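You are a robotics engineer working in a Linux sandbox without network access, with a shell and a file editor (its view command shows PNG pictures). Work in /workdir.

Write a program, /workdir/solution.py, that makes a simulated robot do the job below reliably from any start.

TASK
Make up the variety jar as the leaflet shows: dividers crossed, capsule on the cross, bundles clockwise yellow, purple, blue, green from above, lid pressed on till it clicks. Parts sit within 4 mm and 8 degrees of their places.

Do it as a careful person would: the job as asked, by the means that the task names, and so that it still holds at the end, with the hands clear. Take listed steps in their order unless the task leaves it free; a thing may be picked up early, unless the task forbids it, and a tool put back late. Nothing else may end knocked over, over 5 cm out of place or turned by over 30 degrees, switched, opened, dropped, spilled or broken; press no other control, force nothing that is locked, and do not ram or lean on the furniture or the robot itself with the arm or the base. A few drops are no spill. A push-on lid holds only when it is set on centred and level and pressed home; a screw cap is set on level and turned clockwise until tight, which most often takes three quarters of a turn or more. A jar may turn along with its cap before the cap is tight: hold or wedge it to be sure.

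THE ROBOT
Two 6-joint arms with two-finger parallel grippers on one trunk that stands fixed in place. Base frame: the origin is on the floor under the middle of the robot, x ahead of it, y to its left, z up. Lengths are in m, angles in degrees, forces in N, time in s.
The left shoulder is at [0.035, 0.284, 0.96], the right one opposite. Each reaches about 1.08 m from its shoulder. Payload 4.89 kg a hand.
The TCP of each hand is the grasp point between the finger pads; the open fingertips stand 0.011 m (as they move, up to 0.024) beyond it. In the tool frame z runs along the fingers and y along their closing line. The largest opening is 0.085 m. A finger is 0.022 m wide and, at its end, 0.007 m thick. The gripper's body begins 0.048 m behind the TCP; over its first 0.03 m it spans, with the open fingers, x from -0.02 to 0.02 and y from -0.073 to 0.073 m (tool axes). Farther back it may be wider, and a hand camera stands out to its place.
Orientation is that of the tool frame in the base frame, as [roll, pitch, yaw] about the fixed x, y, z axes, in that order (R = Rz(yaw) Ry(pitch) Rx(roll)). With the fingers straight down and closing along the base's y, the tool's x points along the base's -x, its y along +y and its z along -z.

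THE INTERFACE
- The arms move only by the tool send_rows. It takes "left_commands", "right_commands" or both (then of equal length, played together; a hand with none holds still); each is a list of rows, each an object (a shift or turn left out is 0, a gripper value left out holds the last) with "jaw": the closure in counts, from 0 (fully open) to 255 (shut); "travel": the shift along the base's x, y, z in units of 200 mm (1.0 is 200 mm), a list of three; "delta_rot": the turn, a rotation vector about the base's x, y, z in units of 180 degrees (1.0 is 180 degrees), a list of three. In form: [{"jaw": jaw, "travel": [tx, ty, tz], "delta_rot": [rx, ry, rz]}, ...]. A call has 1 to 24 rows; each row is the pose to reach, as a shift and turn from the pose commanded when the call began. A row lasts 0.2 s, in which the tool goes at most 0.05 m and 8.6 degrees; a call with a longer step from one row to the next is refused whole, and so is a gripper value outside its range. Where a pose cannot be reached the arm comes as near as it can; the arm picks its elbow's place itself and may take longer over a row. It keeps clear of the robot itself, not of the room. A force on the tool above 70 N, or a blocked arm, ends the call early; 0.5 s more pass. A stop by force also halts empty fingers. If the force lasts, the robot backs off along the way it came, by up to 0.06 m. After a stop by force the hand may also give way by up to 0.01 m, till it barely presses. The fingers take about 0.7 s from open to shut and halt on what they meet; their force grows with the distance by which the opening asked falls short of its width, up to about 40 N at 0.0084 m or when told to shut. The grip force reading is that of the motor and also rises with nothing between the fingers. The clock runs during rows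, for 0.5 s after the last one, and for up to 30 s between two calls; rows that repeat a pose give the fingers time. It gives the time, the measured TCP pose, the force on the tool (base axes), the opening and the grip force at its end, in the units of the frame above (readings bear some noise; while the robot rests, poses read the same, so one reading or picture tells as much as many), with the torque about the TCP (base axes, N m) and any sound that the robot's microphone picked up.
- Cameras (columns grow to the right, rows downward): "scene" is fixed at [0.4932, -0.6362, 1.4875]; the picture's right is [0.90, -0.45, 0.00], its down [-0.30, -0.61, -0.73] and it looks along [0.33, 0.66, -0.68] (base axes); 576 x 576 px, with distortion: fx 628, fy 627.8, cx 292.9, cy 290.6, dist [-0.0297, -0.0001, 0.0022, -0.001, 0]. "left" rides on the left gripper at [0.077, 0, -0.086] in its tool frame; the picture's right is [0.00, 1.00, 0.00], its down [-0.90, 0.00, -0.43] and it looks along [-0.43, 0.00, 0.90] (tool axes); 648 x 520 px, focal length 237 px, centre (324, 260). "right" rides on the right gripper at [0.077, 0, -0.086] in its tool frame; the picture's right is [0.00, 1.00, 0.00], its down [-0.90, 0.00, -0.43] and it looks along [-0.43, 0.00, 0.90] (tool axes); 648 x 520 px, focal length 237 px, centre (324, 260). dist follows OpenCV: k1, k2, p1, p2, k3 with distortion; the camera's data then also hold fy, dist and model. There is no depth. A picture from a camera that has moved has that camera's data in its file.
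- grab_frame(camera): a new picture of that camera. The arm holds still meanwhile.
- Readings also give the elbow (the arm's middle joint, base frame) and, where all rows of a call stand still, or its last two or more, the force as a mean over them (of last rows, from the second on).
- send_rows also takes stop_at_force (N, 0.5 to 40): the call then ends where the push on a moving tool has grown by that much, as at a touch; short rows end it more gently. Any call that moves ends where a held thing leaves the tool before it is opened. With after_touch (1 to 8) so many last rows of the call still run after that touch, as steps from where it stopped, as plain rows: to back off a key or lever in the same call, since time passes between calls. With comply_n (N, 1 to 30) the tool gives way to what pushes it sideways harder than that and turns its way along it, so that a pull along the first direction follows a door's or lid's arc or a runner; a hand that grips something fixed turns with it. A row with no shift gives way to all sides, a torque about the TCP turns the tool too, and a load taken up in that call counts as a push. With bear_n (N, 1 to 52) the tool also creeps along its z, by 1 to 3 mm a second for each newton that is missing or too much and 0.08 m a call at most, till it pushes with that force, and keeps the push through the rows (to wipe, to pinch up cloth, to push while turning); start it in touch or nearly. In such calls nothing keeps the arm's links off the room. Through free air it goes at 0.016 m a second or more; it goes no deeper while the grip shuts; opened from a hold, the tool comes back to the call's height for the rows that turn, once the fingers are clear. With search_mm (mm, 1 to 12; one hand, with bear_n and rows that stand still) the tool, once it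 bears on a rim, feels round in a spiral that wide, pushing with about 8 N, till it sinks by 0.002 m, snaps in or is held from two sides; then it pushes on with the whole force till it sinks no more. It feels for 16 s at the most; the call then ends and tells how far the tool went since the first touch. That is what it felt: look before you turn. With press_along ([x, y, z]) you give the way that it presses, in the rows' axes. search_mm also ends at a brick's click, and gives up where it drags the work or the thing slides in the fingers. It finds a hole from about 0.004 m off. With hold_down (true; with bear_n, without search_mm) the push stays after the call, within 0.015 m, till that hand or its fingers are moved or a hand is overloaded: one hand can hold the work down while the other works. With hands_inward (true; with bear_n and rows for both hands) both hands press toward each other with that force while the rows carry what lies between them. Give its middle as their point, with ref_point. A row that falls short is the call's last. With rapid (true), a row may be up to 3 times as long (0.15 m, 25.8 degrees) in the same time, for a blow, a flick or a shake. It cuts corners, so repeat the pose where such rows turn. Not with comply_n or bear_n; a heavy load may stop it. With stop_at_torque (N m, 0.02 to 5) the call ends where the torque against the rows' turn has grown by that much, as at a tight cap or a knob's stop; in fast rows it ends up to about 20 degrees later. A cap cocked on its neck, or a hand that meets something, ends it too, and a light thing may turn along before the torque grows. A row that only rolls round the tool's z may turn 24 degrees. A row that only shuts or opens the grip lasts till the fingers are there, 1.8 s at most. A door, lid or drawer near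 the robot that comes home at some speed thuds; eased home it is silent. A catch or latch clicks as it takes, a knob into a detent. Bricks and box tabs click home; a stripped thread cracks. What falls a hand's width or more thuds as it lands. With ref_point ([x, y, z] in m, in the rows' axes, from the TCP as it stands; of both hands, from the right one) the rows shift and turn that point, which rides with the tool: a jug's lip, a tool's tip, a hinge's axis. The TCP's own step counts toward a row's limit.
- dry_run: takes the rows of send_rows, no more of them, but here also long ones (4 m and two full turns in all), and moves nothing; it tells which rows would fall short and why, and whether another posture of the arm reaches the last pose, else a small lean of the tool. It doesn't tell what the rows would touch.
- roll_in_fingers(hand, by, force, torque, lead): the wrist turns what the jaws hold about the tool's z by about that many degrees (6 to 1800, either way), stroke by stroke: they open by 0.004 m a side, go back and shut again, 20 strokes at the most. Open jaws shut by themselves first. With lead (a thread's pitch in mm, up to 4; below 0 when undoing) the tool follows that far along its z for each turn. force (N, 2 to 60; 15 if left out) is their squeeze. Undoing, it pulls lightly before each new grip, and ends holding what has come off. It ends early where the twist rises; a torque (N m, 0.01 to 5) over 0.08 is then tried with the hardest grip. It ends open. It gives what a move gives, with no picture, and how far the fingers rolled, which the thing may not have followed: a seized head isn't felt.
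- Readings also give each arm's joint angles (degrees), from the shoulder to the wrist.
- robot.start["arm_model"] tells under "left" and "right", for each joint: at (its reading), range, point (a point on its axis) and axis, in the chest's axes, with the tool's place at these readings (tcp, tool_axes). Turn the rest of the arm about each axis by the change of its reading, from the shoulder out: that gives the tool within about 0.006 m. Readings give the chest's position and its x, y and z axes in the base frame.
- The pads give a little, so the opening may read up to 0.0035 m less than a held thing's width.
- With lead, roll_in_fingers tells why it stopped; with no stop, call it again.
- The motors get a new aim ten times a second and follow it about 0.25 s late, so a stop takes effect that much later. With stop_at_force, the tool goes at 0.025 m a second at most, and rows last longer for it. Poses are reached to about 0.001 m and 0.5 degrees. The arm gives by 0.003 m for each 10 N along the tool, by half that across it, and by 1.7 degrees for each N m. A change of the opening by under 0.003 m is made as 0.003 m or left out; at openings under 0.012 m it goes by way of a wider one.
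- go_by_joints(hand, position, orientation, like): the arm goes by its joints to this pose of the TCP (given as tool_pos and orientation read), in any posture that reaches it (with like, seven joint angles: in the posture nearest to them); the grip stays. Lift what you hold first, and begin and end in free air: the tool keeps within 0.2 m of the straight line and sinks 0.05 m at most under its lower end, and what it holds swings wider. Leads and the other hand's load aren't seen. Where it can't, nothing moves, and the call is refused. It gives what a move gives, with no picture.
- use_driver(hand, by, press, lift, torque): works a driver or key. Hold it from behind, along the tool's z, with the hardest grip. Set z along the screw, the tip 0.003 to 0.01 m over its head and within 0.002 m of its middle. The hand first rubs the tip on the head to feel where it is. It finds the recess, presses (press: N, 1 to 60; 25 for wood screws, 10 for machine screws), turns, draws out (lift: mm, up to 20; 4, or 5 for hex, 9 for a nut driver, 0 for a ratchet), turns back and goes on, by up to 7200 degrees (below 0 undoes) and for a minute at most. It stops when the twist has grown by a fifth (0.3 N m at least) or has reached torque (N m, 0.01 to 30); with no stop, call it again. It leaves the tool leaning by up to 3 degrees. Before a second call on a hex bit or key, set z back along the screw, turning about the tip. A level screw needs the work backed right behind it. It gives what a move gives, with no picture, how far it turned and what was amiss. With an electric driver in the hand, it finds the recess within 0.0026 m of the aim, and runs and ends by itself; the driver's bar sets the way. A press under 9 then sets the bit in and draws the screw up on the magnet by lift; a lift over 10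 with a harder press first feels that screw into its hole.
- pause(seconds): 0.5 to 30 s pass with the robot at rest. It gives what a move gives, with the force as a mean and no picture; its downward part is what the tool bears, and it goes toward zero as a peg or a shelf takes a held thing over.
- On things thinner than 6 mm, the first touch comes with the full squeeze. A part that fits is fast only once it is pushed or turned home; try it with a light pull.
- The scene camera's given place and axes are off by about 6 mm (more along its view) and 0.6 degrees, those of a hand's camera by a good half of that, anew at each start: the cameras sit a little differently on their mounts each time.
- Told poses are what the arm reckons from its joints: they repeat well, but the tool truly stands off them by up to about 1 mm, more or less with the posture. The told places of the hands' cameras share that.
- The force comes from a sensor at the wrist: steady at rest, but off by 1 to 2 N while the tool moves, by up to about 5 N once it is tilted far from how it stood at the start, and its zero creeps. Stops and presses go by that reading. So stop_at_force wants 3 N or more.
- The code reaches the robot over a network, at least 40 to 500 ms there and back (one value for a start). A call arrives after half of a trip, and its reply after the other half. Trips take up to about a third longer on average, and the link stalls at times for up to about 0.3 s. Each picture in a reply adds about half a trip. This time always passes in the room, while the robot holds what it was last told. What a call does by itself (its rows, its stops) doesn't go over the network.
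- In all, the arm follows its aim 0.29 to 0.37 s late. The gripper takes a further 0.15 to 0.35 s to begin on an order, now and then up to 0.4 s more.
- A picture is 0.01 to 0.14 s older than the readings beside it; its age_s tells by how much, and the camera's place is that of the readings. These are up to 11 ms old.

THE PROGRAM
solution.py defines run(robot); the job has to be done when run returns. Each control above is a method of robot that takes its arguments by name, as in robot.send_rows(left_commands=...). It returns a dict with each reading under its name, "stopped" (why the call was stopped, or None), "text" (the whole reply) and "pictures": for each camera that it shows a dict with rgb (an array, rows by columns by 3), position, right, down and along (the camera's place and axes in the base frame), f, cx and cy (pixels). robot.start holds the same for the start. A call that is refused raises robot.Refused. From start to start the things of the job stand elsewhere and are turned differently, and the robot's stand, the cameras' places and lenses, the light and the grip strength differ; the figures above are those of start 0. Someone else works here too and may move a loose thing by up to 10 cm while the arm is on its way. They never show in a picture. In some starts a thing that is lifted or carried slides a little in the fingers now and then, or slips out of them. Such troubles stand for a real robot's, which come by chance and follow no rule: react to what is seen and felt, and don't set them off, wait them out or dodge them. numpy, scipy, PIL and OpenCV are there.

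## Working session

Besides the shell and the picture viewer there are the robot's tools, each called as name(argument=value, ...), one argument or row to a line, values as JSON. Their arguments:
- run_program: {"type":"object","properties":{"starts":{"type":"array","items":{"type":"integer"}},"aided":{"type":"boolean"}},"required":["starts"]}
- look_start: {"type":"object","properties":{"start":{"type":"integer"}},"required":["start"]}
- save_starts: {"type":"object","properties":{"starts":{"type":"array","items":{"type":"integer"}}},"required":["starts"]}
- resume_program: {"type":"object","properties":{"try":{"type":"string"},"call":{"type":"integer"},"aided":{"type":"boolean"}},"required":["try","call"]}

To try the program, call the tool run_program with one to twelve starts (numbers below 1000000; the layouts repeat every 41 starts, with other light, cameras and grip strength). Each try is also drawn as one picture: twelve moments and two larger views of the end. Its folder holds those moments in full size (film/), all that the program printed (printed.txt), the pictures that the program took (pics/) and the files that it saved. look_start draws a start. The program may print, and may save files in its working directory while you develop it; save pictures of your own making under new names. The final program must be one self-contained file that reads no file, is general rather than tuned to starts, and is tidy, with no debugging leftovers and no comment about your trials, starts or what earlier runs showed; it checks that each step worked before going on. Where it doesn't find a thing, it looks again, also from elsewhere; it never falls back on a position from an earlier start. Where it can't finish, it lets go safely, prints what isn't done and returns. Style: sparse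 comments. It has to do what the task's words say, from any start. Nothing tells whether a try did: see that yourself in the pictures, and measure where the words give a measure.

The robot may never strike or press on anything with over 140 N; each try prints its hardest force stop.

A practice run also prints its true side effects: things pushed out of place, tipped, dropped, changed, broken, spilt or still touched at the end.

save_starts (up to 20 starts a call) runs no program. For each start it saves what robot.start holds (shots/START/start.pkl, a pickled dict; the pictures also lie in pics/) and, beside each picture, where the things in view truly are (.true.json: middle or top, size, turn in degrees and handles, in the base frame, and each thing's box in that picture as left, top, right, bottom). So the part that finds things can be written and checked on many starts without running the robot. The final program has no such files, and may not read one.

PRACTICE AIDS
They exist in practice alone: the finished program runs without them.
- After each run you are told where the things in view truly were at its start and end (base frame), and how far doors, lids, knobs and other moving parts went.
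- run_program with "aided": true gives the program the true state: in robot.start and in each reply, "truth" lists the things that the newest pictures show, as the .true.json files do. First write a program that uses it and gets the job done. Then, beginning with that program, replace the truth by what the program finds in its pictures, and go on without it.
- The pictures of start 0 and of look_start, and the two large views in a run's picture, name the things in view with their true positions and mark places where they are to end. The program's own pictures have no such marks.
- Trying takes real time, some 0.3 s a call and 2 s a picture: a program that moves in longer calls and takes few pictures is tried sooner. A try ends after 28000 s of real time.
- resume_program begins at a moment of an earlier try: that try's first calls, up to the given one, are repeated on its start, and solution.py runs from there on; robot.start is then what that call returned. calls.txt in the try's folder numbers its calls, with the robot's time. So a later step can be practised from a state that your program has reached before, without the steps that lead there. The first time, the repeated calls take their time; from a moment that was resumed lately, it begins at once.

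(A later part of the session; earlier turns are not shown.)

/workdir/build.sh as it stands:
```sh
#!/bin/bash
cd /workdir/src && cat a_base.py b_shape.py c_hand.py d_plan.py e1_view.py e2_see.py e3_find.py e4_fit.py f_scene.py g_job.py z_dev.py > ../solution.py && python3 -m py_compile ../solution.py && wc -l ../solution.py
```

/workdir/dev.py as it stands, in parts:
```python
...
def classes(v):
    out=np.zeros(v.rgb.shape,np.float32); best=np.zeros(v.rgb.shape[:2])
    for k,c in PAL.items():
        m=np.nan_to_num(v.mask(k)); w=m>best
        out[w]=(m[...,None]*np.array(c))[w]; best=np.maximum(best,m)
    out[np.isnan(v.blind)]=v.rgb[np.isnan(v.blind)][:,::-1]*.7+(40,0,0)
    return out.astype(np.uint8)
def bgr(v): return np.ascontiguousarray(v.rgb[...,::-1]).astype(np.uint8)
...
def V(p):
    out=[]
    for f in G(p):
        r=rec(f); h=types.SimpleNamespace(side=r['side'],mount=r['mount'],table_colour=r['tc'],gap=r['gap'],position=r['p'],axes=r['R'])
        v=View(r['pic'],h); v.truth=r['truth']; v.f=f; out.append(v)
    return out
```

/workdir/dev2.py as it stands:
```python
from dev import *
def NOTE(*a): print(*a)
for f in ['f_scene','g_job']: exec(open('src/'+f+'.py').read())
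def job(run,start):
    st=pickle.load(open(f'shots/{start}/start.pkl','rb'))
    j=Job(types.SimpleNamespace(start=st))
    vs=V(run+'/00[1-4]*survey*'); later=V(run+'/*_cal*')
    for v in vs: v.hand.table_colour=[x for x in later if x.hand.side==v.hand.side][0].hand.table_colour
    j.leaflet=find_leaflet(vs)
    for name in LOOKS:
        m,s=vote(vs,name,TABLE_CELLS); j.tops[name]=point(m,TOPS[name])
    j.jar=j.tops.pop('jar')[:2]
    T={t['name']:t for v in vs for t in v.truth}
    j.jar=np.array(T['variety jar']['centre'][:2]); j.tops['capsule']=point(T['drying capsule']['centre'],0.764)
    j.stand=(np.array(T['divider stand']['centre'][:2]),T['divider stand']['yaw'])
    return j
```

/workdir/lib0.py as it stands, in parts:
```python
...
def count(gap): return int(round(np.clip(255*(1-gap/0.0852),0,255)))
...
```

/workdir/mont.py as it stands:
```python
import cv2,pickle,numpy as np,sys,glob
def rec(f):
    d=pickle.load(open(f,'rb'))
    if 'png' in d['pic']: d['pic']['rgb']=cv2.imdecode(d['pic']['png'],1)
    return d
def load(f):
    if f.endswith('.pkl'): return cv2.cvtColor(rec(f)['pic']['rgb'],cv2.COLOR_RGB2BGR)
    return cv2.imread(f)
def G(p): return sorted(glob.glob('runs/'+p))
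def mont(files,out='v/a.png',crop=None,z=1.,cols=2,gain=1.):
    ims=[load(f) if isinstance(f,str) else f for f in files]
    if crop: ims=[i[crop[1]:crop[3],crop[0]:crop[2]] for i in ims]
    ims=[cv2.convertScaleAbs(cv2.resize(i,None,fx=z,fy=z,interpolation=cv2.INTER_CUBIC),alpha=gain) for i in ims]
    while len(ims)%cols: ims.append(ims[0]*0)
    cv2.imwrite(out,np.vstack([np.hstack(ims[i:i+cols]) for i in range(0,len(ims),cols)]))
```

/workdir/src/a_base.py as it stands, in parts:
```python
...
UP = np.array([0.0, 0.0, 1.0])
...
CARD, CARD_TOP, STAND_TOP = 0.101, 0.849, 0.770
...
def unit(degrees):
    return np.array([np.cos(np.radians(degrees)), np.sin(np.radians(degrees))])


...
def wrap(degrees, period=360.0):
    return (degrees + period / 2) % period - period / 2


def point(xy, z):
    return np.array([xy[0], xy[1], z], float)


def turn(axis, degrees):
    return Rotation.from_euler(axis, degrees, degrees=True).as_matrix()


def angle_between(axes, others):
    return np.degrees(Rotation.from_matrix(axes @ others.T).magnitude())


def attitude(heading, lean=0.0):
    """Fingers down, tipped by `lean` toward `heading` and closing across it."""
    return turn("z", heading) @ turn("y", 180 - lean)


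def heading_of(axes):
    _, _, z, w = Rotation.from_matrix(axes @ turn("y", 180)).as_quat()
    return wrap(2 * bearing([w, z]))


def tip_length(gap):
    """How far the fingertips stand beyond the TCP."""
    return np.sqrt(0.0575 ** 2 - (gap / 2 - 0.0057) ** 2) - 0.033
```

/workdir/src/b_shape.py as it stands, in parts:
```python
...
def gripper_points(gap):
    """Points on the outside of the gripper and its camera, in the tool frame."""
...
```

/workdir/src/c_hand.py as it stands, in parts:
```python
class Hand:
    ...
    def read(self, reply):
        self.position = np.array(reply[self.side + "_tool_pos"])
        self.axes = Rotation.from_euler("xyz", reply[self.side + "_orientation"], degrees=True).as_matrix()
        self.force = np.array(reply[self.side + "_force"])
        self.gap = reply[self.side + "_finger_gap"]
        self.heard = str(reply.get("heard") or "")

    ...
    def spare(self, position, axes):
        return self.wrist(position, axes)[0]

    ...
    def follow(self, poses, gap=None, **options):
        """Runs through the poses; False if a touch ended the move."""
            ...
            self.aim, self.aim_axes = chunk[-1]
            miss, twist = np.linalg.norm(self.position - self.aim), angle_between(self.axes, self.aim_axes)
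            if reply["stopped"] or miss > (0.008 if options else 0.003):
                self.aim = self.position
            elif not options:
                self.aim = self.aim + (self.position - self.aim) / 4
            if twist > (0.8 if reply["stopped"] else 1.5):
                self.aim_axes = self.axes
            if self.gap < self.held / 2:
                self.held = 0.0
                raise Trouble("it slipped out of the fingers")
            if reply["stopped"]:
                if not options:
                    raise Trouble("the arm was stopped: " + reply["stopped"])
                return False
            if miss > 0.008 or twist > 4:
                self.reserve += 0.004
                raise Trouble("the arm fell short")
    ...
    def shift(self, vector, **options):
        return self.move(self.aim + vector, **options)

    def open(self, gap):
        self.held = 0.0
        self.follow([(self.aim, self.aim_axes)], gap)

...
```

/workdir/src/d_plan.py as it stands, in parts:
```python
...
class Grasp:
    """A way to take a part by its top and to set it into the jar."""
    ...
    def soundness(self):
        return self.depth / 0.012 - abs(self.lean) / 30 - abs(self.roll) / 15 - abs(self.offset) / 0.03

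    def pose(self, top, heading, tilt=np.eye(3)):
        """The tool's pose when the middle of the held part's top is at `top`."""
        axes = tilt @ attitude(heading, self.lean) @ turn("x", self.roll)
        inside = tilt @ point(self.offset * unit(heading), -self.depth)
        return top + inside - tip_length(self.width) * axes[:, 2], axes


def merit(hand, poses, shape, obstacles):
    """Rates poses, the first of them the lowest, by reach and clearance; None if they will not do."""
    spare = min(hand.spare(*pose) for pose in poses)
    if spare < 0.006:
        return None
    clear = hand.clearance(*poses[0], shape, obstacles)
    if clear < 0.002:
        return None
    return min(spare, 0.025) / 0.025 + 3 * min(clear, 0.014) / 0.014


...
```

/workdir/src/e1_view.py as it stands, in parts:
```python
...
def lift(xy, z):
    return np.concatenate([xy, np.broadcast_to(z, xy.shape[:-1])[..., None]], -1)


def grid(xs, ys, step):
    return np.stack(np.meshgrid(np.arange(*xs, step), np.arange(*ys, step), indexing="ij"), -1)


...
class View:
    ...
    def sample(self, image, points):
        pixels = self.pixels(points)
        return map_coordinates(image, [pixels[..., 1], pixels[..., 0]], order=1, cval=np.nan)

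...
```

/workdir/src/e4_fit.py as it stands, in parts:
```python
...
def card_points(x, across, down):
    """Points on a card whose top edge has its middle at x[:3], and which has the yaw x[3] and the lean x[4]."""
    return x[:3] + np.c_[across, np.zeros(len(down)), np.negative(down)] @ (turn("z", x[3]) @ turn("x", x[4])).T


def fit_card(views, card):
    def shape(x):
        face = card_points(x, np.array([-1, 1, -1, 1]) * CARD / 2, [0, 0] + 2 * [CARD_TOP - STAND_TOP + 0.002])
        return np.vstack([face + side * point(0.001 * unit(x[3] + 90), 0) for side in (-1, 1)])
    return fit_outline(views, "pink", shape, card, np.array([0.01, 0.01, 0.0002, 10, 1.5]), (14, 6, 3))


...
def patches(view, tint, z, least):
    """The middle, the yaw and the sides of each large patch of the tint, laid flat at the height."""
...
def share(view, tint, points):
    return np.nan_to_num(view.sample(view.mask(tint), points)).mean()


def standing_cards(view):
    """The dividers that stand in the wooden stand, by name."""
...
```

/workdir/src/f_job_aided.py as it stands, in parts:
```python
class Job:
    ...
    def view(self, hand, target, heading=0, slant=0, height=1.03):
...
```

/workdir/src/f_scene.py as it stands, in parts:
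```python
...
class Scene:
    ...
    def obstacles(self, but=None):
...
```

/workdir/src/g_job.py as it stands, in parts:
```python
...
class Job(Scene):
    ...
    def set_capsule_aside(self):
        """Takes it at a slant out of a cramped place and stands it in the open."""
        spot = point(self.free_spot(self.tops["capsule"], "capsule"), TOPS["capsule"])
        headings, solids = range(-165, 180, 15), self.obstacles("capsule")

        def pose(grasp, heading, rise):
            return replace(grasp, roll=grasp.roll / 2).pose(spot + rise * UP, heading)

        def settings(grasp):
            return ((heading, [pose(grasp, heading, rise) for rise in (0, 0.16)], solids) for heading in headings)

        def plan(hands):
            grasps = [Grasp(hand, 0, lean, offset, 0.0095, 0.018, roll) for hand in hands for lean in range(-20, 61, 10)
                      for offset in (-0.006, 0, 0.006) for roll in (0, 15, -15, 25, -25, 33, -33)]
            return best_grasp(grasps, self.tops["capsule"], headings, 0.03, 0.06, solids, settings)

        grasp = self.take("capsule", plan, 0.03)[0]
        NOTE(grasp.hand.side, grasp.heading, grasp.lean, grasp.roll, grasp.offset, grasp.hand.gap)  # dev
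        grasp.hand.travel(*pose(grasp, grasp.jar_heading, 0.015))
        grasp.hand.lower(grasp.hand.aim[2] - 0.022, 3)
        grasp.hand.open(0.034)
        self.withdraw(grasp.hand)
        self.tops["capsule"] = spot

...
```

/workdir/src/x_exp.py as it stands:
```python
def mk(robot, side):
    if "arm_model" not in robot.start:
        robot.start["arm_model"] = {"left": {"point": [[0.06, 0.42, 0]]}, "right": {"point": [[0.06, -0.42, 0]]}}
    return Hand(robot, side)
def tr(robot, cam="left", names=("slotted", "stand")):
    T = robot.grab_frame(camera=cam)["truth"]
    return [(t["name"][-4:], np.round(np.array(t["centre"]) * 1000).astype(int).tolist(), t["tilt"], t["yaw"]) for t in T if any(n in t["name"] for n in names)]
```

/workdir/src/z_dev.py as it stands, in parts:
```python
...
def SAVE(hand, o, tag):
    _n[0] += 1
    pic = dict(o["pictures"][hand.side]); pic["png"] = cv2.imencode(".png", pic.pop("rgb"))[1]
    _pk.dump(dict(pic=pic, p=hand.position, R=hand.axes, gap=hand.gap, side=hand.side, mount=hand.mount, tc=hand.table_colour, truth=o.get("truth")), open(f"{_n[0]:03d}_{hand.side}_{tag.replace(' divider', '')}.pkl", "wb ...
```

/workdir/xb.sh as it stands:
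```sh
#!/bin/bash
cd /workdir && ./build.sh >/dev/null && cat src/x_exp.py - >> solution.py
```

run_program(
  starts=[11,19],
  aided=true,
)

```text
start 11: the program ran to its end; ended at 234 s after 104 calls; force stops 0; side effects: none; picture: runs/028_start11/film.png
truly, at the start (base frame, m): slotted divider middle [0.812, 0.202, 0.798], turned -78.0 degrees; slotted divider middle [0.87, 0.214, 0.798], turned -78.0 degrees; drying capsule middle [0.88, -0.022, 0.752], turned 135.0 degrees; small bundle middle [0.773, -0.306, 0.799], turned -101.0 degrees; small bundle middle [0.677, -0.222, 0.799], turned -89.0 degrees; small bundle middle [0.683, -0.312, 0.799], turned -77.0 degrees; small bundle middle [0.767, -0.216, 0.799], turned -65.0 degrees; knobbed copper lid middle [0.761, 0.369, 0.757], turned 121.0 degrees; bundle tray middle [0.725, -0.264, 0.748], turned -86.0 degrees
truly, at the end (base frame, m): slotted divider middle [0.775, -0.02, 0.8], turned 90.0 degrees; slotted divider middle [0.774, -0.02, 0.8], turned 0.0 degrees; drying capsule middle [0.878, -0.015, 0.752], turned 147.0 degrees; small bundle middle [0.773, -0.306, 0.799], turned -101.0 degrees; small bundle middle [0.677, -0.222, 0.799], turned -89.0 degrees; small bundle middle [0.683, -0.312, 0.799], turned -77.0 degrees; small bundle middle [0.767, -0.216, 0.799], turned -65.0 degrees; knobbed copper lid middle [0.761, 0.369, 0.757], turned 121.0 degrees
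mesh 5; capsule: the arm fell short
   ! right stopped in row 3 (right hand): the held thing left the tool; the commanded pose is now the measured one [ 0.88  -0.037  0.815] 0.0 t 228.1
Stopped (the arm was stopped: stopped in row 3 (right hand): the held thing left the tool; the commanded pose is now the measured one). Not done: capsule, purple, blue, green, yellow, lid

start 19: the program ran to its end; ended at 372 s after 132 calls; force stops 0; side effects: none; picture: runs/028_start19/film.png
truly, at the start (base frame, m): slotted divider middle [0.832, 0.372, 0.798], turned -111.0 degrees; slotted divider middle [0.888, 0.351, 0.798], turned -111.0 degrees; drying capsule middle [0.914, 0.074, 0.752], turned 32.0 degrees; small bundle middle [0.935, -0.319, 0.799], turned -73.0 degrees; small bundle middle [0.811, -0.291, 0.799], turned -61.0 degrees; small bundle middle [0.859, -0.367, 0.799], turned -49.0 degrees; small bundle middle [0.887, -0.243, 0.799], turned -37.0 degrees; knobbed copper lid middle [0.694, 0.284, 0.757], turned 155.0 degrees; divider stand middle [0.86, 0.361, 0.755], turned -111.0 degrees; variety jar middle [0.825, 0.08, 0.817], turned -90.0 degrees
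truly, at the end (base frame, m): slotted divider middle [0.826, 0.081, 0.8], turned -90.0 degrees; slotted divider middle [0.826, 0.081, 0.8], turned -180.0 degrees; drying capsule middle [0.914, 0.074, 0.752], turned 32.0 degrees; small bundle middle [0.935, -0.319, 0.799], turned -73.0 degrees; small bundle middle [0.811, -0.291, 0.799], turned -61.0 degrees; small bundle middle [0.859, -0.367, 0.799], turned -49.0 degrees; small bundle middle [0.887, -0.243, 0.799], turned -37.0 degrees; knobbed copper lid middle [0.694, 0.284, 0.757], turned 155.0 degrees
mesh 3; capsule: no grasp reaches it
capsule: no grasp reaches it
capsule: no grasp reaches it
capsule: no grasp reaches it
capsule: no grasp reaches it
capsule: no grasp reaches it
Stopped (gave up). Not done: capsule, purple, blue, green, yellow, lid
```

```bash
cd /workdir && ls runs/028_start11/*.pkl | tail -6; tail -14 runs/028_start11/calls.txt; python3 - <<'EOF'
from dev import *
vs=V('028_start11/*capsule*')
for v in vs:
    R=v.tool_axes; print(v.f[-28:],v.tool*1000,heading_of(R),R[:,2],R[:,1],v.gap,[ (t['centre'],t['tilt']) for t in v.truth if 'caps' in t['name']])
mont([bgr(v)[60:440,124:524] for v in vs[-3:]],cols=3)
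EOF
```

```text
runs/028_start11/029_left_inside.pkl
runs/028_start11/030_right_top_capsule.pkl
runs/028_start11/031_right_inside.pkl
runs/028_start11/032_right_top_capsule.pkl
runs/028_start11/033_right_pre_capsule.pkl
runs/028_start11/034_right_pre_capsule.pkl
91 175.8 s grab_frame
92 199.2 s send_rows
93 199.3 s grab_frame
94 203.0 s send_rows
95 203.1 s grab_frame
96 220.6 s send_rows
97 220.7 s grab_frame
98 223.2 s send_rows
99 223.4 s grab_frame
100 225.1 s send_rows
101 226.8 s send_rows
102 228.1 s send_rows
103 232.8 s send_rows
104 234.1 s send_rows
11/030_right_top_capsule.pkl [ 872.1 -178.   939.3] -89.90104720419694 [-0.01 -0.01 -1.  ] [ 1.    0.   -0.01] 0.0851 [([0.88, -0.022, 0.752], 0)]
11/032_right_top_capsule.pkl [ 878.  -169.9  939.5] -90.10000000000002 [-0. -0. -1.] [ 1. -0.  0.] 0.0851 [([0.88, -0.022, 0.752], 0)]
11/033_right_pre_capsule.pkl [883.3 -35.7 834.4] 15.01810624015016 [-0.13  0.53 -0.84] [-0.22  0.81  0.54] 0.0297 [([0.88, -0.022, 0.752], 0)]
11/034_right_pre_capsule.pkl [882.6 -35.4 796.3] 15.01810624015016 [-0.13  0.53 -0.84] [-0.22  0.81  0.54] 0.0297 [([0.88, -0.022, 0.752], 0)]
```

View /workdir/v/a.png

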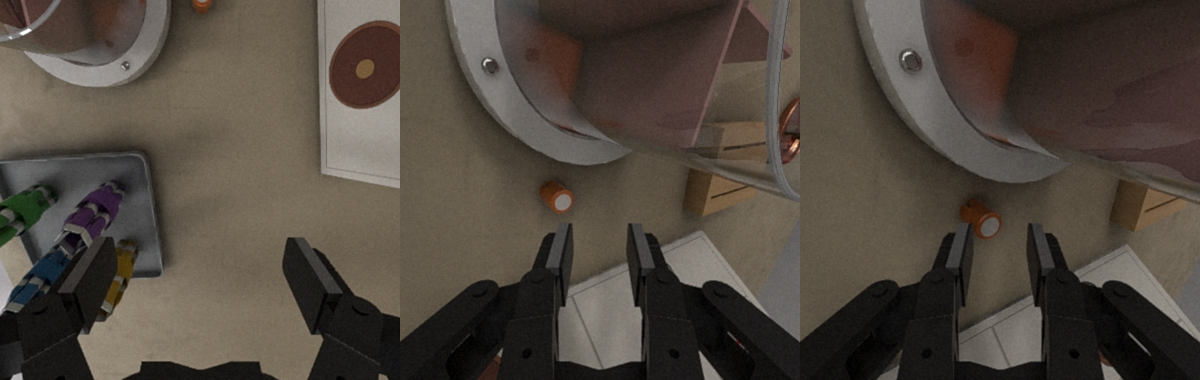

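```bash
cd /workdir && ./xb.sh <<'EOF'
def LOG(hand, reply, pose, options): print((hand.position-pose[0])*1000, round(angle_between(hand.axes,pose[1]),1), hand.gap, hand.force, reply['stopped'], reply['text'][-200:].replace('\n',' '))
def run(robot):
    h=mk(robot,'right')
    print(h.position,h.force,tr(robot,'right',('caps',)))
    for g in (0.024,0.02,0.0):
        try: h.follow([(h.aim,h.aim_axes)],g)
        except Trouble as t: print(t)
        o=robot.grab_frame(camera='right'); SAVE(h,o,'x'); print([(t['centre'],t['tilt']) for t in o['truth'] if 'caps' in t['name']])
    h.shift(0.03*UP,step=0.01)
    o=robot.grab_frame(camera='right'); SAVE(h,o,'x'); print([(t['centre'],t['tilt']) for t in o['truth'] if 'caps' in t['name']])
EOF
```

```text
(no output)
```

resume_program(
  try="028_start11",
  call=100,
  aided=true,
)

```text
start 11: the program crashed; ended at 236 s after 8 calls; force stops 0; side effects: none; picture: runs/029_start11/film.png
truly, at the start (base frame, m): slotted divider middle [0.812, 0.202, 0.798], turned -78.0 degrees; slotted divider middle [0.87, 0.214, 0.798], turned -78.0 degrees; drying capsule middle [0.88, -0.022, 0.752], turned 135.0 degrees; small bundle middle [0.773, -0.306, 0.799], turned -101.0 degrees; small bundle middle [0.677, -0.222, 0.799], turned -89.0 degrees; small bundle middle [0.683, -0.312, 0.799], turned -77.0 degrees; small bundle middle [0.767, -0.216, 0.799], turned -65.0 degrees; knobbed copper lid middle [0.761, 0.369, 0.757], turned 121.0 degrees; bundle tray middle [0.725, -0.264, 0.748], turned -86.0 degrees
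truly, at the end (base frame, m): slotted divider middle [0.775, -0.02, 0.8], turned 90.0 degrees; slotted divider middle [0.774, -0.02, 0.8], turned 0.0 degrees; drying capsule middle [0.879, -0.016, 0.752], turned 139.0 degrees; small bundle middle [0.773, -0.306, 0.799], turned -101.0 degrees; small bundle middle [0.677, -0.222, 0.799], turned -89.0 degrees; small bundle middle [0.683, -0.312, 0.799], turned -77.0 degrees; small bundle middle [0.767, -0.216, 0.799], turned -65.0 degrees; knobbed copper lid middle [0.761, 0.369, 0.757], turned 121.0 degrees; variety jar middle [0.775, -0.021, 0.817], turned -90.0 degrees; leaflet middle [1.072, 0.036, 0.873], turned -76.0 degrees; divider stand middle [0.833, 0.206, 0.755], turned -77.0 degrees; bundle tray middle [0.725, -0.264, 0.748], turned -86.0 degrees
[ 0.882 -0.035  0.775] [-1.1 -0.3 -0.3] [('sule', [880, -22, 752], 0, 135.0)]
[ 0.5 -0.3  0.6] 0.1 0.0241 [-0.4  0.1  1.4] None 0.4598, -0.3561, 1.0899] right joints allow a turn about the tool's z of: [180.0, -160.0] chest position: [-0.0001, -0.0, 0.9599] chest axes: [[1.0, 0.0, 0.0001], [0.0, 1.0, 0.0], [-0.0001, 0.0, 1.0]]
[([0.88, -0.023, 0.752], 0)]
[ 0.675 -0.525  2.85 ] 0.2 0.0182 [ 0.  -1.9  5.3] None : [0.4601, -0.357, 1.09] right joints allow a turn about the tool's z of: [180.0, -160.0] chest position: [-0.0002, -0.0, 0.9599] chest axes: [[1.0, 0.0, 0.0002], [0.0, 1.0, 0.0], [-0.0002, 0.0, 1.0]]
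[([0.88, -0.022, 0.752], 2)]
[ 1.006 -0.994  5.238] 0.4 0.0073 [-1.4 -2.  11.1] None : [0.4601, -0.357, 1.09] right joints allow a turn about the tool's z of: [180.0, -160.0] chest position: [-0.0004, -0.0, 0.9599] chest axes: [[1.0, 0.0, 0.0003], [0.0, 1.0, 0.0], [-0.0003, 0.0, 1.0]]
[([0.88, -0.019, 0.752], 0)]
[ -1.2   0.7 -11.9] 0.2 0.0 [-0.5  0.2 -0.4] stopped in row 4 (right hand): the held thing left the tool; the commanded pose is now the measured one osition: [-0.0001, -0.0, 0.9599] chest axes: [[1.0, 0.0, 0.0], [0.0, 1.0, 0.0], [0.0, 0.0, 1.0]] stopped in row 4 (right hand): the held thing left the tool; the commanded pose is now the measured one
Traceback (most recent call last):
  File "solution.py", line 1273, in run
    h.shift(0.03*UP,step=0.01)
    ~~~~~~~^^^^^^^^^^^^^^^^^^^
  File "solution.py", line 234, in shift
    return self.move(self.aim + vector, **options)
           ~~~~~~~~~^^^^^^^^^^^^^^^^^^^^^^^^^^^^^^
  File "solution.py", line 231, in move
    return self.follow(self.path((np.asarray(position, float), axes), step=step), gap, **options)
           ~~~~~~~~~~~^^^^^^^^^^^^^^^^^^^^^^^^^^^^^^^^^^^^^^^^^^^^^^^^^^^^^^^^^^^^^^^^^^^^^^^^^^^
  File "solution.py", line 209, in follow
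    raise Trouble("the arm was stopped: " + reply["stopped"])
<run_path>.Trouble: the arm was stopped: stopped in row 4 (right hand): the held thing left the tool; the commanded pose is now the measured one
```

```bash
cd /workdir && cat > c4.py <<'EOF'
from dev2 import *
from multiprocessing import Pool
j=job('027_start19',19)
shape=gripper_points(0.028)
solids=j.obstacles('capsule'); h=j.hands[0]; cap=j.tops['capsule']
def f(roll):
  out=[]
  for lean in range(-20,61,5):
    for hd in range(-175,181,5):
      R=attitude(hd,lean)@turn('x',roll)
      for off in (-0.008,0.008):
          p=cap+point(off*unit(hd),-0.012)-tip_length(0.018)*R[:,2]
          sp=min(h.spare(p,R),h.spare(p+0.04*UP,R))
          if sp>0.002:
                pts=p+shape@R.T; c=np.array([s(pts) for s in solids[1:4]]); k=np.unravel_index(c.argmin(),c.shape)
                out.append((round(float(c.min())*1000,1),roll,lean,hd,off,round(float(sp)*1000),int(k[0]),(shape[k[1]]*1000).round().tolist()))
  return sorted(out,reverse=True)[:2]
with Pool(2) as P:
    for o in P.map(f,[0,10,-10,15,-15,20,-20,25,-25]): print(*o,sep='\n')
EOF
time python3 c4.py; python3 - <<'EOF'
from dev import *
ims=[cv2.imread(f) for f in sorted(glob.glob('runs/028_start11/film/*'))]
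print(sorted(glob.glob('runs/028_start11/film/*')),ims[0].shape)
im=cv2.imread('start0/pics/000_scene.png'); print(im.shape)
EOF
```

```text
(-7.4, 0, 50, -105, -0.008, 2, 1, [-5.0, -27.0, 16.0])
(-7.8, 0, 45, -105, -0.008, 5, 1, [-5.0, -27.0, 16.0])
(-7.2, 10, 5, -35, 0.008, 3, 0, [79.0, -17.0, -78.0])
(-8.8, 10, 60, -90, -0.008, 12, 1, [4.0, -29.0, 12.0])
(-5.5, -10, -5, 145, -0.008, 3, 0, [-62.0, 18.0, -84.0])
(-6.2, -10, 55, -115, -0.008, 6, 1, [-5.0, -29.0, 12.0])
(-5.1, 15, 5, -30, 0.008, 3, 0, [79.0, -17.0, -78.0])
(-5.7, 15, 10, -30, 0.008, 25, 0, [20.0, -66.0, -76.0])
(-1.8, -15, -5, 150, -0.008, 3, 0, [-62.0, 18.0, -84.0])
(-5.7, -15, -10, 150, -0.008, 25, 0, [-20.0, 66.0, -76.0])
(-3.1, 20, 10, -25, 0.008, 28, 0, [79.0, -17.0, -78.0])
(-3.1, 20, 5, -25, 0.008, 6, 0, [79.0, -17.0, -78.0])
(-2.3, -20, 20, -150, -0.008, 7, 1, [-14.0, -27.0, 16.0])
(-2.4, -20, 15, -155, -0.008, 12, 0, [-62.0, -6.0, -84.0])
(-1.2, 25, 10, -25, 0.008, 24, 0, [20.0, -66.0, -76.0])
(-1.6, 25, 10, -30, 0.008, 13, 0, [20.0, -66.0, -76.0])
(3.9, -25, 15, -165, -0.008, 4, 1, [-14.0, -27.0, 16.0])
(1.4, -25, 15, -160, -0.008, 16, 0, [-62.0, 6.0, -84.0])
['runs/028_start11/film/00_0s.png', 'runs/028_start11/film/01_12s.png', 'runs/028_start11/film/02_41s.png', 'runs/028_start11/film/03_56s.png', 'runs/028_start11/film/04_76s.png', 'runs/028_start11/film/05_89s.png', 'runs/028_start11/film/06_106s.png', 'runs/028_start11/film/07_124s.png', 'runs/028_start11/film/08_147s.png', 'runs/028_start11/film/09_165s.png', 'runs/028_start11/film/10_221s.png', 'runs/028_start11/film/11_234s.png'] (400, 640, 3)
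(576, 576, 3)
real	0m34.641s
user	0m43.161s
sys	0m3.156s
```

```bash
cd /workdir && python3 - <<'EOF'
def sub(p,a,b,n=1):
    s=open(p).read(); assert s.count(a)>=1,(p,a); open(p,'w').write(s.replace(a,b) if n==0 else s.replace(a,b,n))
p='src/d_plan.py'
sub(p,"""        return top + inside - tip_length(self.width) * axes[:, 2], axes""","""        reach = tip_length(self.width) - self.depth * abs(np.sin(np.radians(self.roll)))
        return top + inside - reach * axes[:, 2], axes""")
sub(p,"abs(self.roll) / 15","abs(self.roll) / 8")
sub(p,"if clear < 0.002:","if clear < 0.003:")
p='src/g_job.py'
sub(p,'''        headings, solids = range(-165, 180, 15), self.obstacles("capsule")
''','''        headings = range(-170, 180, 10)
        solids = [lambda p, solid=solid: solid(p) + 0.003 for solid in self.obstacles("capsule")]
''')
sub(p,'''Grasp(hand, 0, lean, offset, 0.0095, 0.018, roll) for hand in hands for lean in range(-20, 61, 10)
                      for offset in (-0.006, 0, 0.006) for roll in (0, 15, -15, 25, -25, 33, -33)]''','''Grasp(hand, 0, lean, offset, 0.008, 0.018, roll) for hand in hands for lean in range(-10, 61, 10)
                      for offset in (-0.0075, 0, 0.0075) for roll in (0, 15, -15, 26, -26)]''')
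p='src/c_hand.py'
sub(p,'''            if self.gap < self.held / 2:
''','''            if self.gap < self.held / 2 or "left the tool" in str(reply["stopped"]):
''')
EOF
./build.sh; grep -n grab runs/028_start19/calls.txt | tail -22 | tr '\n' ' '; ls runs/028_start19/*.pkl | tail -22 | xargs -n1 basename | tr '\n' ' '
```

```text
1259 ../solution.py
60:60 129.9 s grab_frame 62:62 132.7 s grab_frame 65:65 150.7 s grab_frame 67:67 156.2 s grab_frame 69:69 160.0 s grab_frame 71:71 165.9 s grab_frame 73:73 167.8 s grab_frame 76:76 171.6 s grab_frame 79:79 177.5 s grab_frame 87:87 195.9 s grab_frame 89:89 202.3 s grab_frame 91:91 207.4 s grab_frame 93:93 208.8 s grab_frame 96:96 212.8 s grab_frame 99:99 218.0 s grab_frame 113:113 242.3 s grab_frame 115:115 247.6 s grab_frame 118:118 265.6 s grab_frame 121:121 286.5 s grab_frame 124:124 307.2 s grab_frame 127:127 328.2 s grab_frame 130:130 348.4 s grab_frame 027_right_survey.pkl 028_right_survey.pkl 029_left_stand.pkl 030_left_inside.pkl 031_left_stand.pkl 032_left_pre_slot-up.pkl 033_left_pre_slot-up.pkl 034_left_grip_slot-up.pkl 035_left_over.pkl 036_left_inside.pkl 037_left_stand.pkl 038_left_pre_slot-down.pkl 039_left_pre_slot-down.pkl 040_left_grip_slot-down.pkl 041_left_over.pkl 042_left_inside.pkl 043_left_top_capsule.pkl 044_left_top_capsule.pkl 045_left_top_capsule.pkl 046_left_top_capsule.pkl 047_left_top_capsule.pkl 048_left_top_capsule.pkl 
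```

run_program(
  starts=[11,19],
  aided=true,
)

```text
start 11: the program ran to its end; ended at 505 s after 244 calls; force stops 0; side effects: none; picture: runs/030_start11/film.png
truly, at the start (base frame, m): slotted divider middle [0.812, 0.202, 0.798], turned -78.0 degrees; slotted divider middle [0.87, 0.214, 0.798], turned -78.0 degrees; drying capsule middle [0.88, -0.022, 0.752], turned 135.0 degrees; small bundle middle [0.773, -0.306, 0.799], turned -101.0 degrees; small bundle middle [0.677, -0.222, 0.799], turned -89.0 degrees; small bundle middle [0.683, -0.312, 0.799], turned -77.0 degrees; small bundle middle [0.767, -0.216, 0.799], turned -65.0 degrees; knobbed copper lid middle [0.761, 0.369, 0.757], turned 121.0 degrees; bundle tray middle [0.725, -0.264, 0.748], turned -86.0 degrees
truly, at the end (base frame, m): slotted divider middle [0.776, -0.021, 0.8], turned 90.0 degrees; slotted divider middle [0.776, -0.021, 0.8], turned 0.0 degrees; small bundle middle [0.754, 0.003, 0.805], turned -101.0 degrees; small bundle middle [0.755, -0.043, 0.805], turned -90.0 degrees; small bundle middle [0.798, -0.042, 0.805], turned -80.0 degrees; knobbed copper lid middle [0.775, -0.02, 0.894], turned 121.0 degrees
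mesh 4; right 100 30 0 -0.0075 0.0175; peck 0 [ 0.  -1.1] slide 1 sunk 10.2; 1.4; lid [0. 0.] 12 0.2;

start 19: the program ran to its end; ended at 374 s after 132 calls; force stops 0; side effects: none; picture: runs/030_start19/film.png
truly, at the start (base frame, m): slotted divider middle [0.832, 0.372, 0.798], turned -111.0 degrees; slotted divider middle [0.888, 0.351, 0.798], turned -111.0 degrees; drying capsule middle [0.914, 0.074, 0.752], turned 32.0 degrees; small bundle middle [0.935, -0.319, 0.799], turned -73.0 degrees; small bundle middle [0.811, -0.291, 0.799], turned -61.0 degrees; small bundle middle [0.859, -0.367, 0.799], turned -49.0 degrees; small bundle middle [0.887, -0.243, 0.799], turned -37.0 degrees; knobbed copper lid middle [0.694, 0.284, 0.757], turned 155.0 degrees; divider stand middle [0.86, 0.361, 0.755], turned -111.0 degrees; variety jar middle [0.825, 0.08, 0.817], turned -90.0 degrees
truly, at the end (base frame, m): slotted divider middle [0.827, 0.079, 0.8], turned -90.0 degrees; slotted divider middle [0.827, 0.079, 0.8], turned 180.0 degrees; drying capsule middle [0.914, 0.074, 0.752], turned 32.0 degrees; small bundle middle [0.935, -0.319, 0.799], turned -73.0 degrees; small bundle middle [0.811, -0.291, 0.799], turned -61.0 degrees; small bundle middle [0.859, -0.367, 0.799], turned -49.0 degrees; small bundle middle [0.887, -0.243, 0.799], turned -37.0 degrees; knobbed copper lid middle [0.694, 0.284, 0.757], turned 155.0 degrees
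mesh 3; capsule: no grasp reaches it
capsule: no grasp reaches it
capsule: no grasp reaches it
capsule: no grasp reaches it
capsule: no grasp reaches it
capsule: no grasp reaches it
Stopped (gave up). Not done: capsule, purple, blue, green, yellow, lid
```

```bash
cd /workdir && for d in runs/02[3478]_* runs/030*; do echo -n "$(basename $d | sed s/start//):$(ls $d/*stand.pkl | wc -l)/$(ls $d/*survey.pkl | wc -l) "; done; echo; python3 - <<'EOF'
from dev import *
vs=V('030_start19/*_stand*')
for v in vs:
    print(v.f[-20:],v.eye*1000,list(standing_cards(v)))
    for middle, yaw, sides in patches(v, "pink", 0.83, 120):
        card, miss = fit_card([v], np.r_[middle, CARD_TOP, yaw, 0])
        print('    ',middle,round(yaw),sides*1000,card,round(miss,2))
mont([bgr(v)[0:380,124:524] for v in vs[:3]]+[classes(v)[0:380,124:524] for v in vs[:3]],cols=3)
EOF
```

```text
023_0:4/4 023_2:3/4 023_3:5/4 023_4:5/4 023_5:5/4 023_6:3/4 024_10:5/4 024_11:6/4 024_12:3/4 024_13:6/8 024_14:14/4 024_15:10/12 024_16:4/4 024_17:8/8 024_18:5/4 024_7:7/4 024_8:5/4 024_9:24/20 027_14:4/4 027_19:5/4 027_7:5/8 027_9:9/8 028_11:4/4 028_19:9/12 030_11:5/4 030_19:9/12 
9/015_left_stand.pkl [ 831.77  351.63 1030.35] ['slot-down divider']
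     [0.83 0.37] 69 [  8.69 108.3 ] [ 0.83  0.37  0.85 68.58 -2.86] 0.67
     [0.84 0.18] 156 [13.05 58.63] [  0.84   0.17   0.85 156.12   6.  ] 13.14
     [0.89 0.35] 68 [ 24.26 108.43] [ 0.89  0.35  0.85 69.18  2.08] 0.56
     [1.01 0.05] 121 [ 42.92 104.65] [  1.04   0.03   0.85 151.71   6.  ] 15.18
9/016_left_stand.pkl [ 801.67  352.03 1030.14] ['slot-down divider']
     [0.83 0.38] 67 [  8.07 107.69] [ 0.83  0.37  0.85 68.71 -1.25] 0.73
     [0.88 0.35] 69 [ 33.68 108.56] [ 0.89  0.35  0.85 68.95  1.64] 0.58
     [1.01 0.05] 131 [ 43.64 106.5 ] [  1.05   0.01   0.85 151.28   3.29] 6.06
9/017_left_stand.pkl [ 891.91  351.43 1029.06] ['slot-down divider']
     [0.89 0.35] 68 [  5.33 108.68] [ 0.89  0.35  0.85 68.82  0.  ] 0.98
     [1.02 0.05] 125 [38.62 95.58] [  1.06   0.01   0.85 140.67   6.  ] 6.57
     [1.08 0.2 ] 97 [27.39 41.33] [  1.12   0.18   0.85 136.51   6.  ] 16.1
     [ 1.17 -0.05] 125 [22.16 74.91] [  1.2   -0.09   0.85 139.71   6.  ] 17.07
9/022_left_stand.pkl [ 827.67  350.52 1029.73] ['slot-down divider']
     [0.83 0.37] 69 [  7.44 108.01] [ 0.83  0.37  0.85 68.62 -2.9 ] 0.69
     [0.86 0.17] 118 [ 9.05 32.25] [  0.86   0.15   0.85 133.1    6.  ] 26.8
     [0.89 0.35] 69 [ 25.3  108.39] [ 0.89  0.35  0.85 68.68  2.08] 0.49
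     [1.01 0.05] 126 [ 43.09 104.45] [  1.04   0.03   0.85 152.73   6.  ] 14.89
9/023_left_stand.pkl [ 797.27  350.92 1029.63] ['slot-down divider']
     [0.81 0.18] 19 [ 7.83 46.65] [  0.83   0.15   0.85 -21.17  -6.  ] 14.26
     [0.83 0.38] 68 [  8.69 108.45] [ 0.83  0.37  0.85 68.91 -1.79] 0.48
     [0.85 0.17] 130 [10.46 31.51] [  0.84   0.17   0.85 145.67   6.  ] 17.84
     [0.88 0.35] 68 [ 35.05 108.51] [ 0.89  0.35  0.85 69.53  1.56] 0.63
     [1.01 0.05] 129 [ 44.25 104.05] [  1.05   0.02   0.85 156.39   6.  ] 6.96
9/024_left_stand.pkl [ 887.41  351.62 1029.05] ['slot-down divider']
     [0.89 0.35] 69 [  6.53 109.04] [ 0.89  0.35  0.85 68.76  3.16] 0.62
     [1.02 0.05] 122 [ 38.69 101.09] [  1.06   0.01   0.85 139.49   6.  ] 6.63
     [1.08 0.2 ] 104 [28.71 42.75] [  1.12   0.16   0.85 124.91   4.11] 0.6
     [ 1.17 -0.06] 126 [22.53 79.8 ] [  1.2   -0.1    0.85 140.27   6.  ] 16.84
9/029_left_stand.pkl [ 835.67  367.34 1029.94] ['slot-up divider', 'slot-down divider']
     [0.83 0.37] 69 [  8.27 108.36] [ 0.83  0.37  0.85 68.63 -2.95] 0.61
     [0.88 0.35] 68 [ 24.92 108.06] [ 0.89  0.35  0.85 68.97  2.25] 0.56
     [1.01 0.06] 125 [ 41.92 111.27] [  1.05   0.02   0.85 150.54   6.  ] 5.78
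9/031_left_stand.pkl [ 800.03  384.34 1030.24] ['slot-up divider', 'slot-down divider']
     [0.83 0.37] 68 [ 11.41 109.18] [ 0.83  0.37  0.85 68.66 -1.64] 0.56
     [0.88 0.35] 69 [ 37.29 107.55] [ 0.89  0.35  0.85 68.58  1.59] 0.61
9/037_left_stand.pkl [ 858.23  362.15 1029.64] ['slot-down divider']
     [0.88 0.35] 69 [ 16.38 107.67] [ 0.89  0.35  0.85 69.25  2.49] 0.63
     [0.82 0.13] 77 [ 37.8  128.94] [ 0.81  0.09  0.85 51.87  0.34] 0.31
     [1.08 0.2 ] 85 [26.48 44.28] [  1.11   0.16   0.85 124.55   6.  ] 0.93
```

View /workdir/v/a.png

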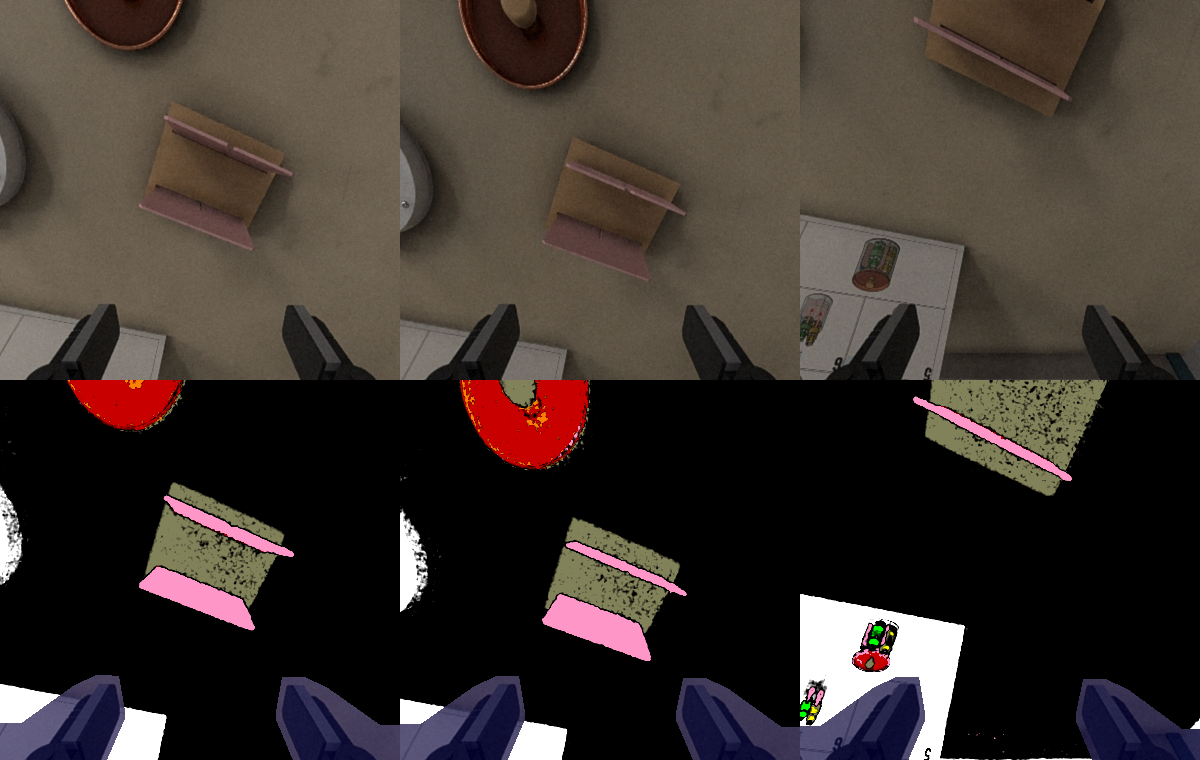

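```bash
cd /workdir && cat > c6.py <<'EOF'
from dev import *
rows=[]
for v in V('02[347]_*/*_stand*')+V('030*/*_stand*'):
    T=[t for t in v.truth if 'slotted' in t['name'] and abs(t['centre'][2]-0.798)<0.0006 and min(t['tilt'],180-t['tilt'])<5]
    for middle, yaw, sides in patches(v, "pink", 0.83, 120):
        if not 0.075 < sides[1] < 0.15: continue
        card, miss = fit_card([v], np.r_[middle, CARD_TOP, yaw, 0])
        t=[t for t in T if np.linalg.norm(card[:2]-t['centre'][:2])<0.02]
        if not t: continue
        t=t[0]; off=abs((v.eye-card[:3])[:2]@unit(card[3]+90))
        left, slot, right = (share(v, "pink", card_points(card, np.add(u, [-0.001, 0, 0.001]), [0.001] * 3)) for u in (-0.013, 0, 0.013))
        face = card_points(card, *grid((-0.045, 0.046), (0.005, 0.07), 0.01).reshape(-1, 2).T)
        beside = [lift(card[:2] + grid((-0.04, 0.041), (y, y + 0.003), 0.004) @ turn("z", -card[3])[:2, :2], STAND_TOP) for y in (-0.012, 0.012)]
        rows.append((t['tilt']<90,off*1000,min(left,right)-slot,(card[:2]-t['centre'][:2])@unit(t['yaw'])*1000,wrap(card[3]-t['yaw'],180),miss,share(v,'pink',face),max(share(v,'warm',p) for p in beside)))
rows=np.array(rows); np.save('v/rows.npy',rows)
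for up in (1,0):
  for a,b in ((0,15),(15,25),(25,35),(35,45),(45,65),(65,90),(90,200)):
    r=rows[(rows[:,0]==up)&(rows[:,1]>=a)&(rows[:,1]<b)]
    if len(r): print(up,a,b,len(r),'slot',np.percentile(r[:,2],[0,10,50,100]),'along',abs(r[:,3]).max().round(1),'yaw',abs(r[:,4]).max().round(1),'miss',r[:,5].max().round(1),'face',r[:,6].min().round(2),'wood',r[:,7].min().round(2))
EOF
python3 c6.py
```

```text
1 0 15 25 slot [0.   0.01 0.4  0.86] along 1.6 yaw 0.9 miss 1.2 face 0.96 wood 1.0
1 15 25 10 slot [0.   0.   0.02 0.89] along 2.2 yaw 0.4 miss 0.8 face 1.0 wood 0.99
1 25 35 32 slot [0.   0.04 0.24 0.98] along 1.5 yaw 0.8 miss 0.9 face 1.0 wood 0.96
1 35 45 4 slot [0.34 0.35 0.45 0.55] along 1.0 yaw 0.1 miss 0.5 face 1.0 wood 1.0
1 45 65 25 slot [0.1  0.25 0.66 0.96] along 1.5 yaw 0.6 miss 0.9 face 1.0 wood 0.99
0 0 15 9 slot [0. 0. 0. 0.] along 1.4 yaw 0.4 miss 1.0 face 1.0 wood 1.0
0 15 25 19 slot [0. 0. 0. 0.] along 1.3 yaw 0.6 miss 0.8 face 0.95 wood 0.99
0 25 35 14 slot [0. 0. 0. 0.] along 1.2 yaw 0.7 miss 0.6 face 1.0 wood 1.0
0 35 45 5 slot [0. 0. 0. 0.] along 1.2 yaw 0.8 miss 0.7 face 1.0 wood 1.0
0 45 65 28 slot [0. 0. 0. 0.] along 1.8 yaw 0.9 miss 0.8 face 1.0 wood 1.0
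0 65 90 24 slot [0. 0. 0. 0.] along 1.8 yaw 0.8 miss 0.6 face 1.0 wood 1.0
0 90 200 51 slot [0. 0. 0. 0.] along 1.8 yaw 1.2 miss 0.6 face 1.0 wood 1.0
```

```bash
cd /workdir && cat > c6.py <<'EOF'
from dev import *
def slot_contrast(view, card, depths):
    across = np.arange(-0.009, 0.0091, 0.001)
    spots = card_points(card, *np.reshape(np.meshgrid(across, depths), (2, -1)))
    colours = np.array([view.sample(np.log(view.rgb[..., k] + 8), spots) for k in range(3)])
    profile = colours.reshape(3, len(depths), -1).mean(1)
    beside = np.c_[profile[:, :3], profile[:, -3:]].mean(1, keepdims=True)
    d = profile[:, 7:12] - beside
    return np.linalg.norm(d, axis=0).max()
rows=[]
for v in V('02[347]_*/*_stand*')+V('030*/*_stand*'):
    T=[t for t in v.truth if 'slotted' in t['name'] and abs(t['centre'][2]-0.798)<0.0006 and min(t['tilt'],180-t['tilt'])<5]
    for middle, yaw, sides in patches(v, "pink", 0.83, 120):
        if not 0.075 < sides[1] < 0.15: continue
        card, miss = fit_card([v], np.r_[middle, CARD_TOP, yaw, 0])
        t=[t for t in T if np.linalg.norm(card[:2]-t['centre'][:2])<0.02]
        if not t: continue
        t=t[0]; off=abs((v.eye-card[:3])[:2]@unit(card[3]+90))
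        rows.append((t['tilt']<90,off*1000,slot_contrast(v,card,np.linspace(0,0.02,6)),slot_contrast(v,card,np.linspace(0.055,0.072,6))))
rows=np.array(rows)
for up in (1,0):
  for a,b in ((0,15),(15,25),(25,35),(35,45),(45,65),(65,90),(90,200)):
    r=rows[(rows[:,0]==up)&(rows[:,1]>=a)&(rows[:,1]<b)]
    if len(r): print(up,a,b,len(r),'top',np.percentile(r[:,2],[0,10,50,100]),'low',np.percentile(r[:,3],[0,10,50,100]),'diff',np.percentile(r[:,2]-r[:,3],[0,10,50,90,100]))
EOF
python3 c6.py
```

```text
1 0 15 25 top [0.23 0.3  0.47 1.22] low [0.04 0.06 0.23 0.74] diff [-0.36 -0.27  0.27  0.48  0.89]
1 15 25 10 top [0.19 0.3  0.56 2.3 ] low [0.06 0.07 0.15 0.35] diff [-0.16  0.01  0.44  0.87  2.18]
1 25 35 32 top [0.18 0.9  1.34 2.04] low [0.05 0.08 0.18 0.34] diff [0.07 0.71 1.16 1.71 1.83]
1 35 45 4 top [2.   2.03 2.18 2.26] low [0.08 0.09 0.13 0.2 ] diff [1.81 1.86 2.06 2.16 2.18]
1 45 65 25 top [0.24 0.29 1.41 2.13] low [0.04 0.05 0.1  0.21] diff [0.07 0.19 1.29 1.74 1.99]
0 0 15 9 top [0.02 0.03 0.06 0.12] low [0.05 0.05 0.69 2.88] diff [-2.8  -2.49 -0.63  0.02  0.05]
0 15 25 19 top [0.01 0.01 0.03 0.07] low [0.28 0.32 0.72 1.57] diff [-1.55 -1.27 -0.7  -0.29 -0.21]
0 25 35 14 top [0.01 0.01 0.02 0.06] low [0.27 0.33 0.49 0.8 ] diff [-0.78 -0.75 -0.48 -0.31 -0.25]
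0 35 45 5 top [0.02 0.02 0.03 0.05] low [0.32 0.38 0.51 0.8 ] diff [-0.78 -0.7  -0.48 -0.34 -0.27]
0 45 65 28 top [0.01 0.01 0.02 0.09] low [0.31 0.66 1.05 1.77] diff [-1.76 -1.5  -1.02 -0.61 -0.28]
0 65 90 24 top [0.   0.01 0.01 0.06] low [0.4  0.86 1.59 2.42] diff [-2.41 -1.91 -1.58 -0.84 -0.34]
0 90 200 51 top [0.01 0.01 0.02 0.04] low [0.46 0.73 1.14 1.94] diff [-1.93 -1.75 -1.12 -0.72 -0.44]
```

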